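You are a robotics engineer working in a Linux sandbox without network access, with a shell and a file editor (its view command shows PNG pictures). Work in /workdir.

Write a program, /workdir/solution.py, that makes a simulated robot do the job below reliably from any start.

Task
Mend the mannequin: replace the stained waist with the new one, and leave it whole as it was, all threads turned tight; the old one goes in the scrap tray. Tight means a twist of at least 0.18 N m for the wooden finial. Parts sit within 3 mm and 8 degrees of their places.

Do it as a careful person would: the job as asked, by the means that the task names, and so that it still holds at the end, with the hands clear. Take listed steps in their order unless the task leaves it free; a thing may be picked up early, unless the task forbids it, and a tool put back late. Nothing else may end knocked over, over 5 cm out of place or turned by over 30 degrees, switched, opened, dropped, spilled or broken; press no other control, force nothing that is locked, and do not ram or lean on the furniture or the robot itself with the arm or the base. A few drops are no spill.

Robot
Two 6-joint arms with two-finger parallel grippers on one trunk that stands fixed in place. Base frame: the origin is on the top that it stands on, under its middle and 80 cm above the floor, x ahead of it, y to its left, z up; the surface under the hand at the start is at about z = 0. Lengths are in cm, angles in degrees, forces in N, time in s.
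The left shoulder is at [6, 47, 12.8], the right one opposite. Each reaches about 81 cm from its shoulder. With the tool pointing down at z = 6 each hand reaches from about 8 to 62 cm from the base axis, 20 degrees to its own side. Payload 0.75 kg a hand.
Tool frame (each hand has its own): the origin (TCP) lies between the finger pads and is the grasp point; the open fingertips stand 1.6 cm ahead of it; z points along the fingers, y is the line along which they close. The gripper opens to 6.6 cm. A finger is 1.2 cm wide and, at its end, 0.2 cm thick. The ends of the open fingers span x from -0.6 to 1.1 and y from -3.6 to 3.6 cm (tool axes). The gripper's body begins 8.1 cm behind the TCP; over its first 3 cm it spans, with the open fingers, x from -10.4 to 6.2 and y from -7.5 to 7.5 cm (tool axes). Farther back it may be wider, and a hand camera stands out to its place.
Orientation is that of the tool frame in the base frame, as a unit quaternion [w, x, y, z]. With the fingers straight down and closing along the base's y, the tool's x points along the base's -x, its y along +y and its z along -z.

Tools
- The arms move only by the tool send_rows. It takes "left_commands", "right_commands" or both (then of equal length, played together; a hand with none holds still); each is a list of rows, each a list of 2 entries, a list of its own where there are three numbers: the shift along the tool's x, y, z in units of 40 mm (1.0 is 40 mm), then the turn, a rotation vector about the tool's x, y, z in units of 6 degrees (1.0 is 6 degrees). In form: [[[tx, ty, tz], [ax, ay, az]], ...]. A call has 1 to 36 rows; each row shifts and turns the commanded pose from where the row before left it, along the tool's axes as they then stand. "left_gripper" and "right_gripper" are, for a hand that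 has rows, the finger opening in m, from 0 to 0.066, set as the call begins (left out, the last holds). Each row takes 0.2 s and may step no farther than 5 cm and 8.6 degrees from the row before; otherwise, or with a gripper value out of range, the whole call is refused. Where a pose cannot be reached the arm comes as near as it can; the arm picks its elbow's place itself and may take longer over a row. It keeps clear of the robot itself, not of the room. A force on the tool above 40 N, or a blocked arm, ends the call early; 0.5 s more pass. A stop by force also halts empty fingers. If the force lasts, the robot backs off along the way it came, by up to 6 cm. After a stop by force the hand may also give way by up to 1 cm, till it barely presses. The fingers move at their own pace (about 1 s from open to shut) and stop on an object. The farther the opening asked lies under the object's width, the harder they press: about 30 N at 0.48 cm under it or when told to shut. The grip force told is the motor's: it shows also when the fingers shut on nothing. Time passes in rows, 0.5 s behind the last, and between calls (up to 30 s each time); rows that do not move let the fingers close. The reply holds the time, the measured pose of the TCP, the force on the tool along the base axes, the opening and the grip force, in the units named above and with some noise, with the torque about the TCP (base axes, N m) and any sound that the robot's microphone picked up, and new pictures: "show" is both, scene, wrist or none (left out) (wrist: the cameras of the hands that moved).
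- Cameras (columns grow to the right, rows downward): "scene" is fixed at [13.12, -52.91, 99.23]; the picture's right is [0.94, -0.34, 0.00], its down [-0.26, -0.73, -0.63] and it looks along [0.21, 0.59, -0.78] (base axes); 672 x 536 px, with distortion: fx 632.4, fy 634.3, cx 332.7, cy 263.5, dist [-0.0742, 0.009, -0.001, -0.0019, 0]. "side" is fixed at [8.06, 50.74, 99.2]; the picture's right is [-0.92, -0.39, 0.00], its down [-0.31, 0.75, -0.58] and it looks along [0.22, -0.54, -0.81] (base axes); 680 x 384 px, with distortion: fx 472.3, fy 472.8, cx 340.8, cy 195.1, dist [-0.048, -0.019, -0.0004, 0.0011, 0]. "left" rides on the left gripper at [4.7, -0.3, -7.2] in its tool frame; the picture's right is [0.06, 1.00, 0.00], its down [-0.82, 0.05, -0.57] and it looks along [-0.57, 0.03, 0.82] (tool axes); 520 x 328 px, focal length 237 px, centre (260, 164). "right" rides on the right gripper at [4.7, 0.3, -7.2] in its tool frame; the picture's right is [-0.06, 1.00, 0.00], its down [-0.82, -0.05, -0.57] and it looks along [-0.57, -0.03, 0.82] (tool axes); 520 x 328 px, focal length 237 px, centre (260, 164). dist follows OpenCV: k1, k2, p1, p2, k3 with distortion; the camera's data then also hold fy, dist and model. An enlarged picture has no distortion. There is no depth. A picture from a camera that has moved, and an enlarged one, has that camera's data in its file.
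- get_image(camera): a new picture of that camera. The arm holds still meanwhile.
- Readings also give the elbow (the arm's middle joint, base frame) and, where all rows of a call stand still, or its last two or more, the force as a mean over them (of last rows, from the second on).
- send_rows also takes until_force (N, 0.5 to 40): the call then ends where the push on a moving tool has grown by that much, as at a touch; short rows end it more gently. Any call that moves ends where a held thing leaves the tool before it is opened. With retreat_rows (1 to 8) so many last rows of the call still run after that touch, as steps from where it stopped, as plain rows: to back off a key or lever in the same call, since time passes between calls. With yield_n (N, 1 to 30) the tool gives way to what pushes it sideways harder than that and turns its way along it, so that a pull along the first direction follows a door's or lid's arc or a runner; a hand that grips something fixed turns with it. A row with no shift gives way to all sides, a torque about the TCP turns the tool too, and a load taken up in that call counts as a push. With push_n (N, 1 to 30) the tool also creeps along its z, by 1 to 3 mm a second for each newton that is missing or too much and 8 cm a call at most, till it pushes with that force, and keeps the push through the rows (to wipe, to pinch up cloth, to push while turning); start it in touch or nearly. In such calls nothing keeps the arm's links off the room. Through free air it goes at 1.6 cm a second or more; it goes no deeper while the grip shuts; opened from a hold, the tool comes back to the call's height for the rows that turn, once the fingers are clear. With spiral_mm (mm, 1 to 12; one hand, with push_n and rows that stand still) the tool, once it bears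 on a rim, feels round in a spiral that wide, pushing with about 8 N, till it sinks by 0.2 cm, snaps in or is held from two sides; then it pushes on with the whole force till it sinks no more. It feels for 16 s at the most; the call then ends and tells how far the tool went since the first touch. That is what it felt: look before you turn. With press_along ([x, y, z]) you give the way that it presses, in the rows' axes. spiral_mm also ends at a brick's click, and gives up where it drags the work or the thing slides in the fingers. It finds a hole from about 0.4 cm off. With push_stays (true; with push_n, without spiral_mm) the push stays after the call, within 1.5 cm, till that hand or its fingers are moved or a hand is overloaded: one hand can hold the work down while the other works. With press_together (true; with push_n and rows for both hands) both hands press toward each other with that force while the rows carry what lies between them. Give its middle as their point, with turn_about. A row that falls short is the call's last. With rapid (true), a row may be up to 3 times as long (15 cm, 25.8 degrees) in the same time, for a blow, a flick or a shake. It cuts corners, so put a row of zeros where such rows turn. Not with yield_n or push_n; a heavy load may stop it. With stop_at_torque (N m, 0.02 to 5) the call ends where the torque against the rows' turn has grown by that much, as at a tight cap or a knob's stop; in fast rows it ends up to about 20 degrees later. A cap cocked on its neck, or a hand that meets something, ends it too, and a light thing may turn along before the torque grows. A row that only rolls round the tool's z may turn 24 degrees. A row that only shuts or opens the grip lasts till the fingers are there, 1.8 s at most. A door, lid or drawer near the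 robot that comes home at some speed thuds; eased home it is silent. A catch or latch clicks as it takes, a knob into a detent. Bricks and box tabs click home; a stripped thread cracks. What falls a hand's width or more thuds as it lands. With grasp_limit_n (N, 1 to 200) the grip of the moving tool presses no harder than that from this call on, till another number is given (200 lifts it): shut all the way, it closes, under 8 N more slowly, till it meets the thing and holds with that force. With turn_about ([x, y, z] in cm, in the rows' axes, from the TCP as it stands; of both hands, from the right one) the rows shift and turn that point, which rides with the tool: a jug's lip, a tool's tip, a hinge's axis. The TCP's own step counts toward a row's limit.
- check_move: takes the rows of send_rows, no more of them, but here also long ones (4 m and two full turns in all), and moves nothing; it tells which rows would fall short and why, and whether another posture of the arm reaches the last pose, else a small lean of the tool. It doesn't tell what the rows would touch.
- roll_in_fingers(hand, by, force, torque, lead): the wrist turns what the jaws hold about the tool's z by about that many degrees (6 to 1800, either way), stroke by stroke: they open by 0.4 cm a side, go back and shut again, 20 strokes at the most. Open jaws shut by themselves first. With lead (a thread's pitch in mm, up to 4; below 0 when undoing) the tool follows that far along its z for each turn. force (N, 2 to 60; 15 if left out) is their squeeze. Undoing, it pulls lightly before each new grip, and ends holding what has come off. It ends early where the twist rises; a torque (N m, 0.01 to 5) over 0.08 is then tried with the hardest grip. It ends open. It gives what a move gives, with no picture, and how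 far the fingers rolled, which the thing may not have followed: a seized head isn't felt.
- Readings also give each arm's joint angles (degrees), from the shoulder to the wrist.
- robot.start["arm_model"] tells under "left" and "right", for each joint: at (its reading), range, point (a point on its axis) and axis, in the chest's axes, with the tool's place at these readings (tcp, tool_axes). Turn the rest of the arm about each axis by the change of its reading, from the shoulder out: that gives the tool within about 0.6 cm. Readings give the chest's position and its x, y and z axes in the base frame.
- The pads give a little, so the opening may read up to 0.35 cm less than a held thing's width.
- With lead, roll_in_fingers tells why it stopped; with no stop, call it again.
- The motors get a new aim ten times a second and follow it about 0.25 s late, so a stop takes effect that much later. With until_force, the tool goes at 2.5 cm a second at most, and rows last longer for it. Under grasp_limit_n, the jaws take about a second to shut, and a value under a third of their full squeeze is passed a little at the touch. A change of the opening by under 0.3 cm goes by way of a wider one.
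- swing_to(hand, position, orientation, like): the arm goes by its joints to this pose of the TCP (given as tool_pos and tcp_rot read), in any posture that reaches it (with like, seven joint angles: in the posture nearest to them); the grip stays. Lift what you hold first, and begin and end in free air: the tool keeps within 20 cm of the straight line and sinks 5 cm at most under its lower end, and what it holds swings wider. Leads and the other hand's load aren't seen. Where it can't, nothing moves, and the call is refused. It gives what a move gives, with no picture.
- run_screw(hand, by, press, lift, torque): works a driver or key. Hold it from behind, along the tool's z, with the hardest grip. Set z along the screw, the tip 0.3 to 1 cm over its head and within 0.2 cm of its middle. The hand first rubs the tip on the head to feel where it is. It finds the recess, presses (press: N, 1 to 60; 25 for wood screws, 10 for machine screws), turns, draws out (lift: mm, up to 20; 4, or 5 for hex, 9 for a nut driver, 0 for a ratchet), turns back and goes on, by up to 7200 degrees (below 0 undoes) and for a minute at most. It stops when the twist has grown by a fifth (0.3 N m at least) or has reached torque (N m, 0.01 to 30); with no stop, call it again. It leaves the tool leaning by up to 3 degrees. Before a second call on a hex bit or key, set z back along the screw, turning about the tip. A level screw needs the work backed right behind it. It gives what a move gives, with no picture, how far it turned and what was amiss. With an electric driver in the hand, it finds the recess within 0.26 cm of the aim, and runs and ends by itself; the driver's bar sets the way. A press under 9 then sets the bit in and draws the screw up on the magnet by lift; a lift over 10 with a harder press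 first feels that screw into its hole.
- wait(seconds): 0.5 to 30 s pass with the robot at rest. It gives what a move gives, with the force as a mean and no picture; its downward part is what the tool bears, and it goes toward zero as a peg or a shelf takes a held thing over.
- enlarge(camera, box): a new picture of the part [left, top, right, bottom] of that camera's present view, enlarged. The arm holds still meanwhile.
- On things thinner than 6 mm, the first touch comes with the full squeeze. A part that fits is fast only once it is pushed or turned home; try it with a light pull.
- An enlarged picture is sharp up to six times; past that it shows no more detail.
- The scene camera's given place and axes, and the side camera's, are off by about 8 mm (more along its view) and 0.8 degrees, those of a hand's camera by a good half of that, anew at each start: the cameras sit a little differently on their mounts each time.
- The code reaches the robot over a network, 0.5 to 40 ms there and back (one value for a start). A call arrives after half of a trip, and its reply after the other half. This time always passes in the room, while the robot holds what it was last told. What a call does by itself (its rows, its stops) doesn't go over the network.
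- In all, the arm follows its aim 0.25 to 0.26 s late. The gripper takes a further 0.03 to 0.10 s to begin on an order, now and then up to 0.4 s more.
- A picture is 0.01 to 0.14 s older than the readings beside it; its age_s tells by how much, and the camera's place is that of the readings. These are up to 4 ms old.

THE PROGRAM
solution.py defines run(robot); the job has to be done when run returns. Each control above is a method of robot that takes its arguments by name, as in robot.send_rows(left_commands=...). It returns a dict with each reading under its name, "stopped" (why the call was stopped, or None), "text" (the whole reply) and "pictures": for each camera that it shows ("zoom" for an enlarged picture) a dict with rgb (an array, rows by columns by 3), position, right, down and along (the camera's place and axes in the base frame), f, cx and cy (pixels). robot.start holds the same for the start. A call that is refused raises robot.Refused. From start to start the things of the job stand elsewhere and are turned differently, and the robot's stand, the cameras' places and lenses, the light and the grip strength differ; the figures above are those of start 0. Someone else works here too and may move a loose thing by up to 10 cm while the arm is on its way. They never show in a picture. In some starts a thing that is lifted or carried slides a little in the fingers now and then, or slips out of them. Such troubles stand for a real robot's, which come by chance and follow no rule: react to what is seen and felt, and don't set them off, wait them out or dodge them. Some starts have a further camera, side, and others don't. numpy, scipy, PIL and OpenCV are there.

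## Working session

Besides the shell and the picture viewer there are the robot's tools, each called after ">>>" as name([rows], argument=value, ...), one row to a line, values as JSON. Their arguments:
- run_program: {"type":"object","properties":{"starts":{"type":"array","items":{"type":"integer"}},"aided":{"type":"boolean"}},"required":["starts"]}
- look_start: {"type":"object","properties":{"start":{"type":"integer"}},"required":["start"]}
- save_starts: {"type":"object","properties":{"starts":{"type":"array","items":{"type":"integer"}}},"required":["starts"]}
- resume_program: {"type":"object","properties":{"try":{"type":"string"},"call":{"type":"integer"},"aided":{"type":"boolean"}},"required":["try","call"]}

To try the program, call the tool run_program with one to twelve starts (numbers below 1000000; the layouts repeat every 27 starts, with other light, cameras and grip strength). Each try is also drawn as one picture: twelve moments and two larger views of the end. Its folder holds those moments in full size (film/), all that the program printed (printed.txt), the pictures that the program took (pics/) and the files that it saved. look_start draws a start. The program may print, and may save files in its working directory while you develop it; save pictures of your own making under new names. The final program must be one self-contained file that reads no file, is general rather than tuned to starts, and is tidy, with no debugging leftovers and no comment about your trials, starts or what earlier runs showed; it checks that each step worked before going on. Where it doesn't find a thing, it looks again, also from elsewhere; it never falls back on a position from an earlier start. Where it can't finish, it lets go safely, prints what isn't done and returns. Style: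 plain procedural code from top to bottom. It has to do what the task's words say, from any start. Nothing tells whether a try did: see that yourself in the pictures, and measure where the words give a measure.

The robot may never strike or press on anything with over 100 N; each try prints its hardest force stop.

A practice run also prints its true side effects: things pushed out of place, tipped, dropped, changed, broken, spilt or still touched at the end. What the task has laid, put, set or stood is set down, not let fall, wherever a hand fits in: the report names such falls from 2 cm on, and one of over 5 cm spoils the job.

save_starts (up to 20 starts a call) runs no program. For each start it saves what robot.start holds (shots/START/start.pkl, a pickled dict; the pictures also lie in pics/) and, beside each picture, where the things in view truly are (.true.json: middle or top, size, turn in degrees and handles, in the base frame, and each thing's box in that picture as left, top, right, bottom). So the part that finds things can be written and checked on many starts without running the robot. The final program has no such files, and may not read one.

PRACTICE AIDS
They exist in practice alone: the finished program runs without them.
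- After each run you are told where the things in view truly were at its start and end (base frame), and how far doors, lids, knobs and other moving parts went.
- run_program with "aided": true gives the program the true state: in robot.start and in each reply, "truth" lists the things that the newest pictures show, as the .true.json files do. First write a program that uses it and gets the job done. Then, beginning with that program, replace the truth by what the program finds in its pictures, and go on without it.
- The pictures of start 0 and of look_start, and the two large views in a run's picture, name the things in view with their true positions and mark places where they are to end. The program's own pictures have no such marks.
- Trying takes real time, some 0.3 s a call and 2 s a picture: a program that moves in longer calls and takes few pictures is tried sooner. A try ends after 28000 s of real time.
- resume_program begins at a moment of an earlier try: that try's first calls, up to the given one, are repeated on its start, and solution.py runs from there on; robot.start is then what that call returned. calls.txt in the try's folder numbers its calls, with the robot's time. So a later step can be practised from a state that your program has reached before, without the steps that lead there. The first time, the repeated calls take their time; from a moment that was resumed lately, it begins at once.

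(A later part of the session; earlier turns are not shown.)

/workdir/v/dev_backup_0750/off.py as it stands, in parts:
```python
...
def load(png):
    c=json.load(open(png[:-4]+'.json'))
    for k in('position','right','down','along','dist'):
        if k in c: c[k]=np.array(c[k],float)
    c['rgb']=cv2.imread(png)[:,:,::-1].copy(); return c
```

View /workdir/v/setbacks037.png

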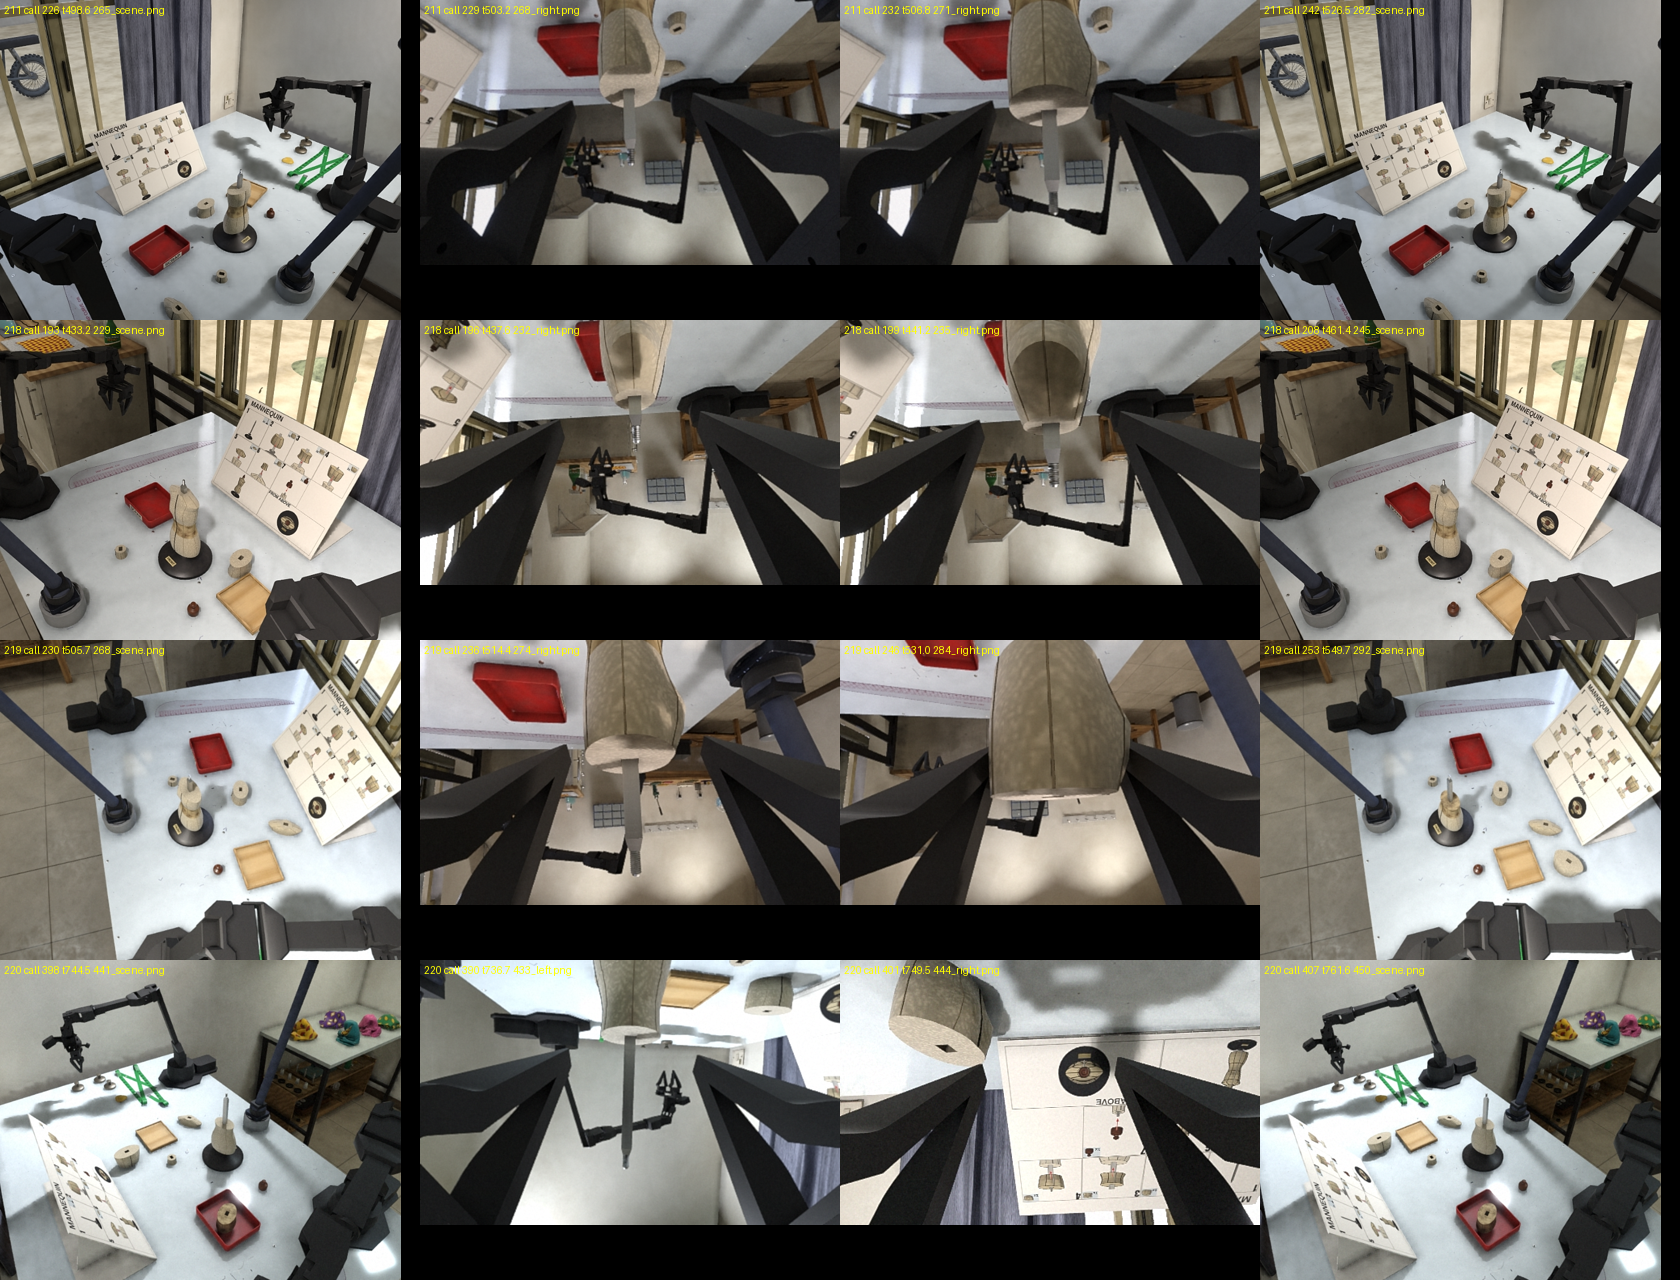

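View /workdir/runs/037_start212/film.png

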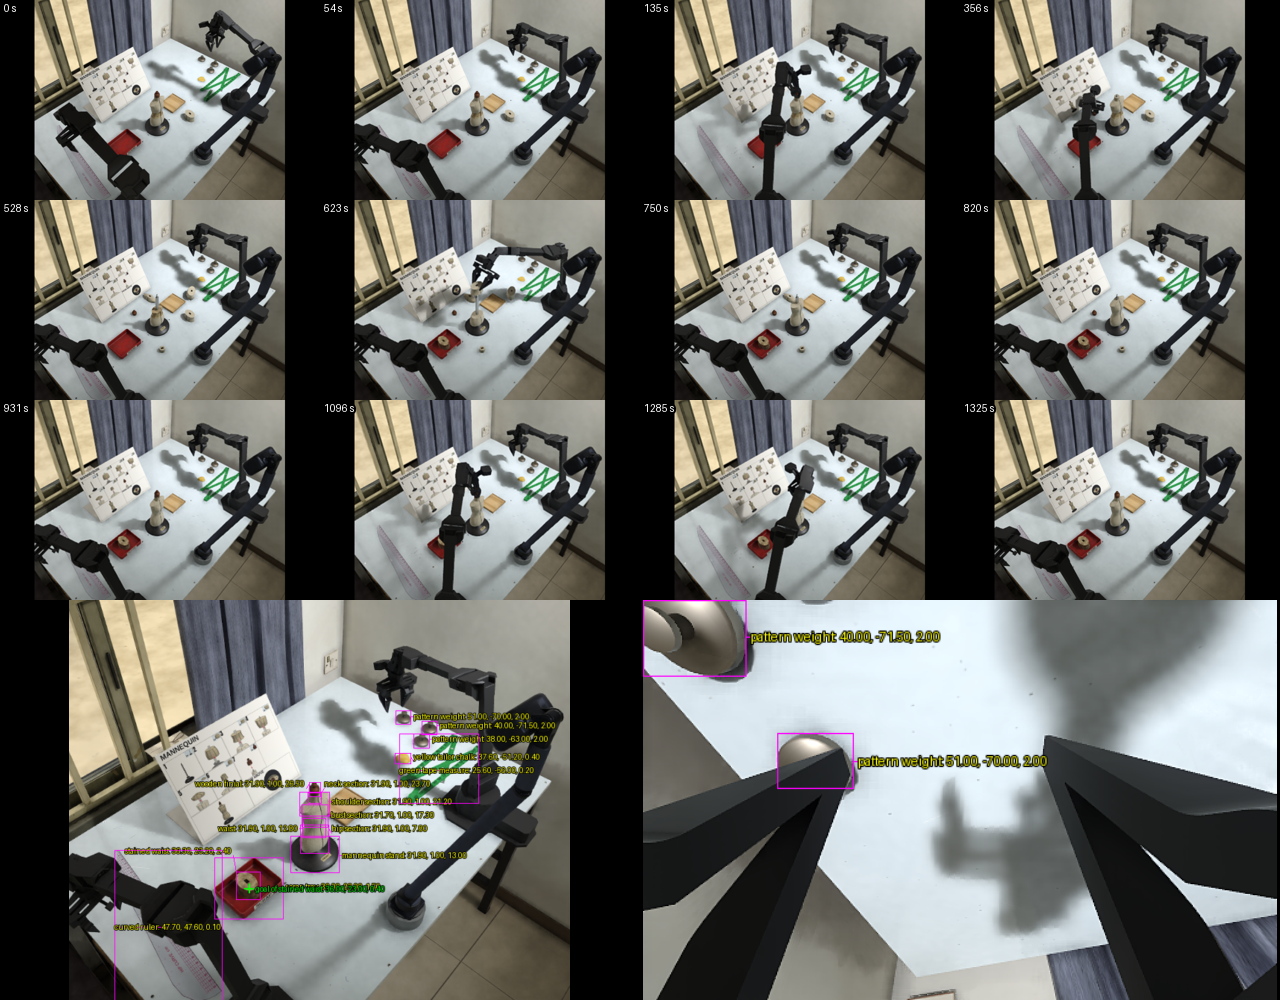

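```bash
cd /workdir; sed -n 228,243p runs/037_start211/calls.txt | tr '\n' ';'; echo; echo; sed -n 195,209p runs/037_start218/calls.txt | tr '\n' ';'; echo; echo; sed -n 232,254p runs/037_start219/calls.txt | tr '\n' ';'; echo; python3 - <<'E'
import json,glob
for f in sorted(glob.glob('/workdir/runs/037_start219/pics/2[78]*_right.json')):
    j=json.load(open(f)); print(f[-14:], j.get('position'))
E
cmp solution.py v/final_036.py && echo same; cmp solution.py runs/037_start221/solution.py && echo same_as_run
```

```text
228 503.2 s send_rows;229 503.2 s get_image;230 505.1 s send_rows;231 506.8 s send_rows;232 506.8 s get_image;233 509.3 s send_rows;234 510.6 s send_rows;235 511.7 s send_rows;236 513.2 s send_rows;237 515.6 s send_rows;238 519.1 s wait;239 519.8 s send_rows;240 521.3 s send_rows;241 526.5 s send_rows;242 526.5 s get_image;243 526.7 s enlarge;

195 437.5 s send_rows;196 437.6 s get_image;197 439.4 s send_rows;198 441.1 s send_rows;199 441.2 s get_image;200 443.6 s send_rows;201 445.2 s send_rows;202 446.7 s send_rows;203 449.4 s send_rows;204 452.9 s wait;205 453.6 s send_rows;206 455.2 s send_rows;207 461.3 s send_rows;208 461.4 s get_image;209 461.6 s enlarge;

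232 510.9 s send_rows;233 510.9 s get_image;234 512.6 s send_rows;235 514.4 s send_rows;236 514.4 s get_image;237 516.9 s send_rows;238 518.2 s send_rows;239 519.6 s send_rows;240 521.0 s send_rows;241 522.5 s send_rows;242 524.6 s send_rows;243 526.8 s send_rows;244 529.0 s send_rows;245 530.9 s send_rows;246 531.0 s get_image;247 537.7 s send_rows;248 541.2 s wait;249 542.0 s send_rows;250 543.5 s send_rows;251 545.5 s send_rows;252 549.6 s send_rows;253 549.7 s get_image;254 549.9 s enlarge;
271_right.json [23.73, -21.96, 26.49]
274_right.json [22.97, -18.89, 22.76]
284_right.json [21.85, -16.4, 34.45]
same
same_as_run
```

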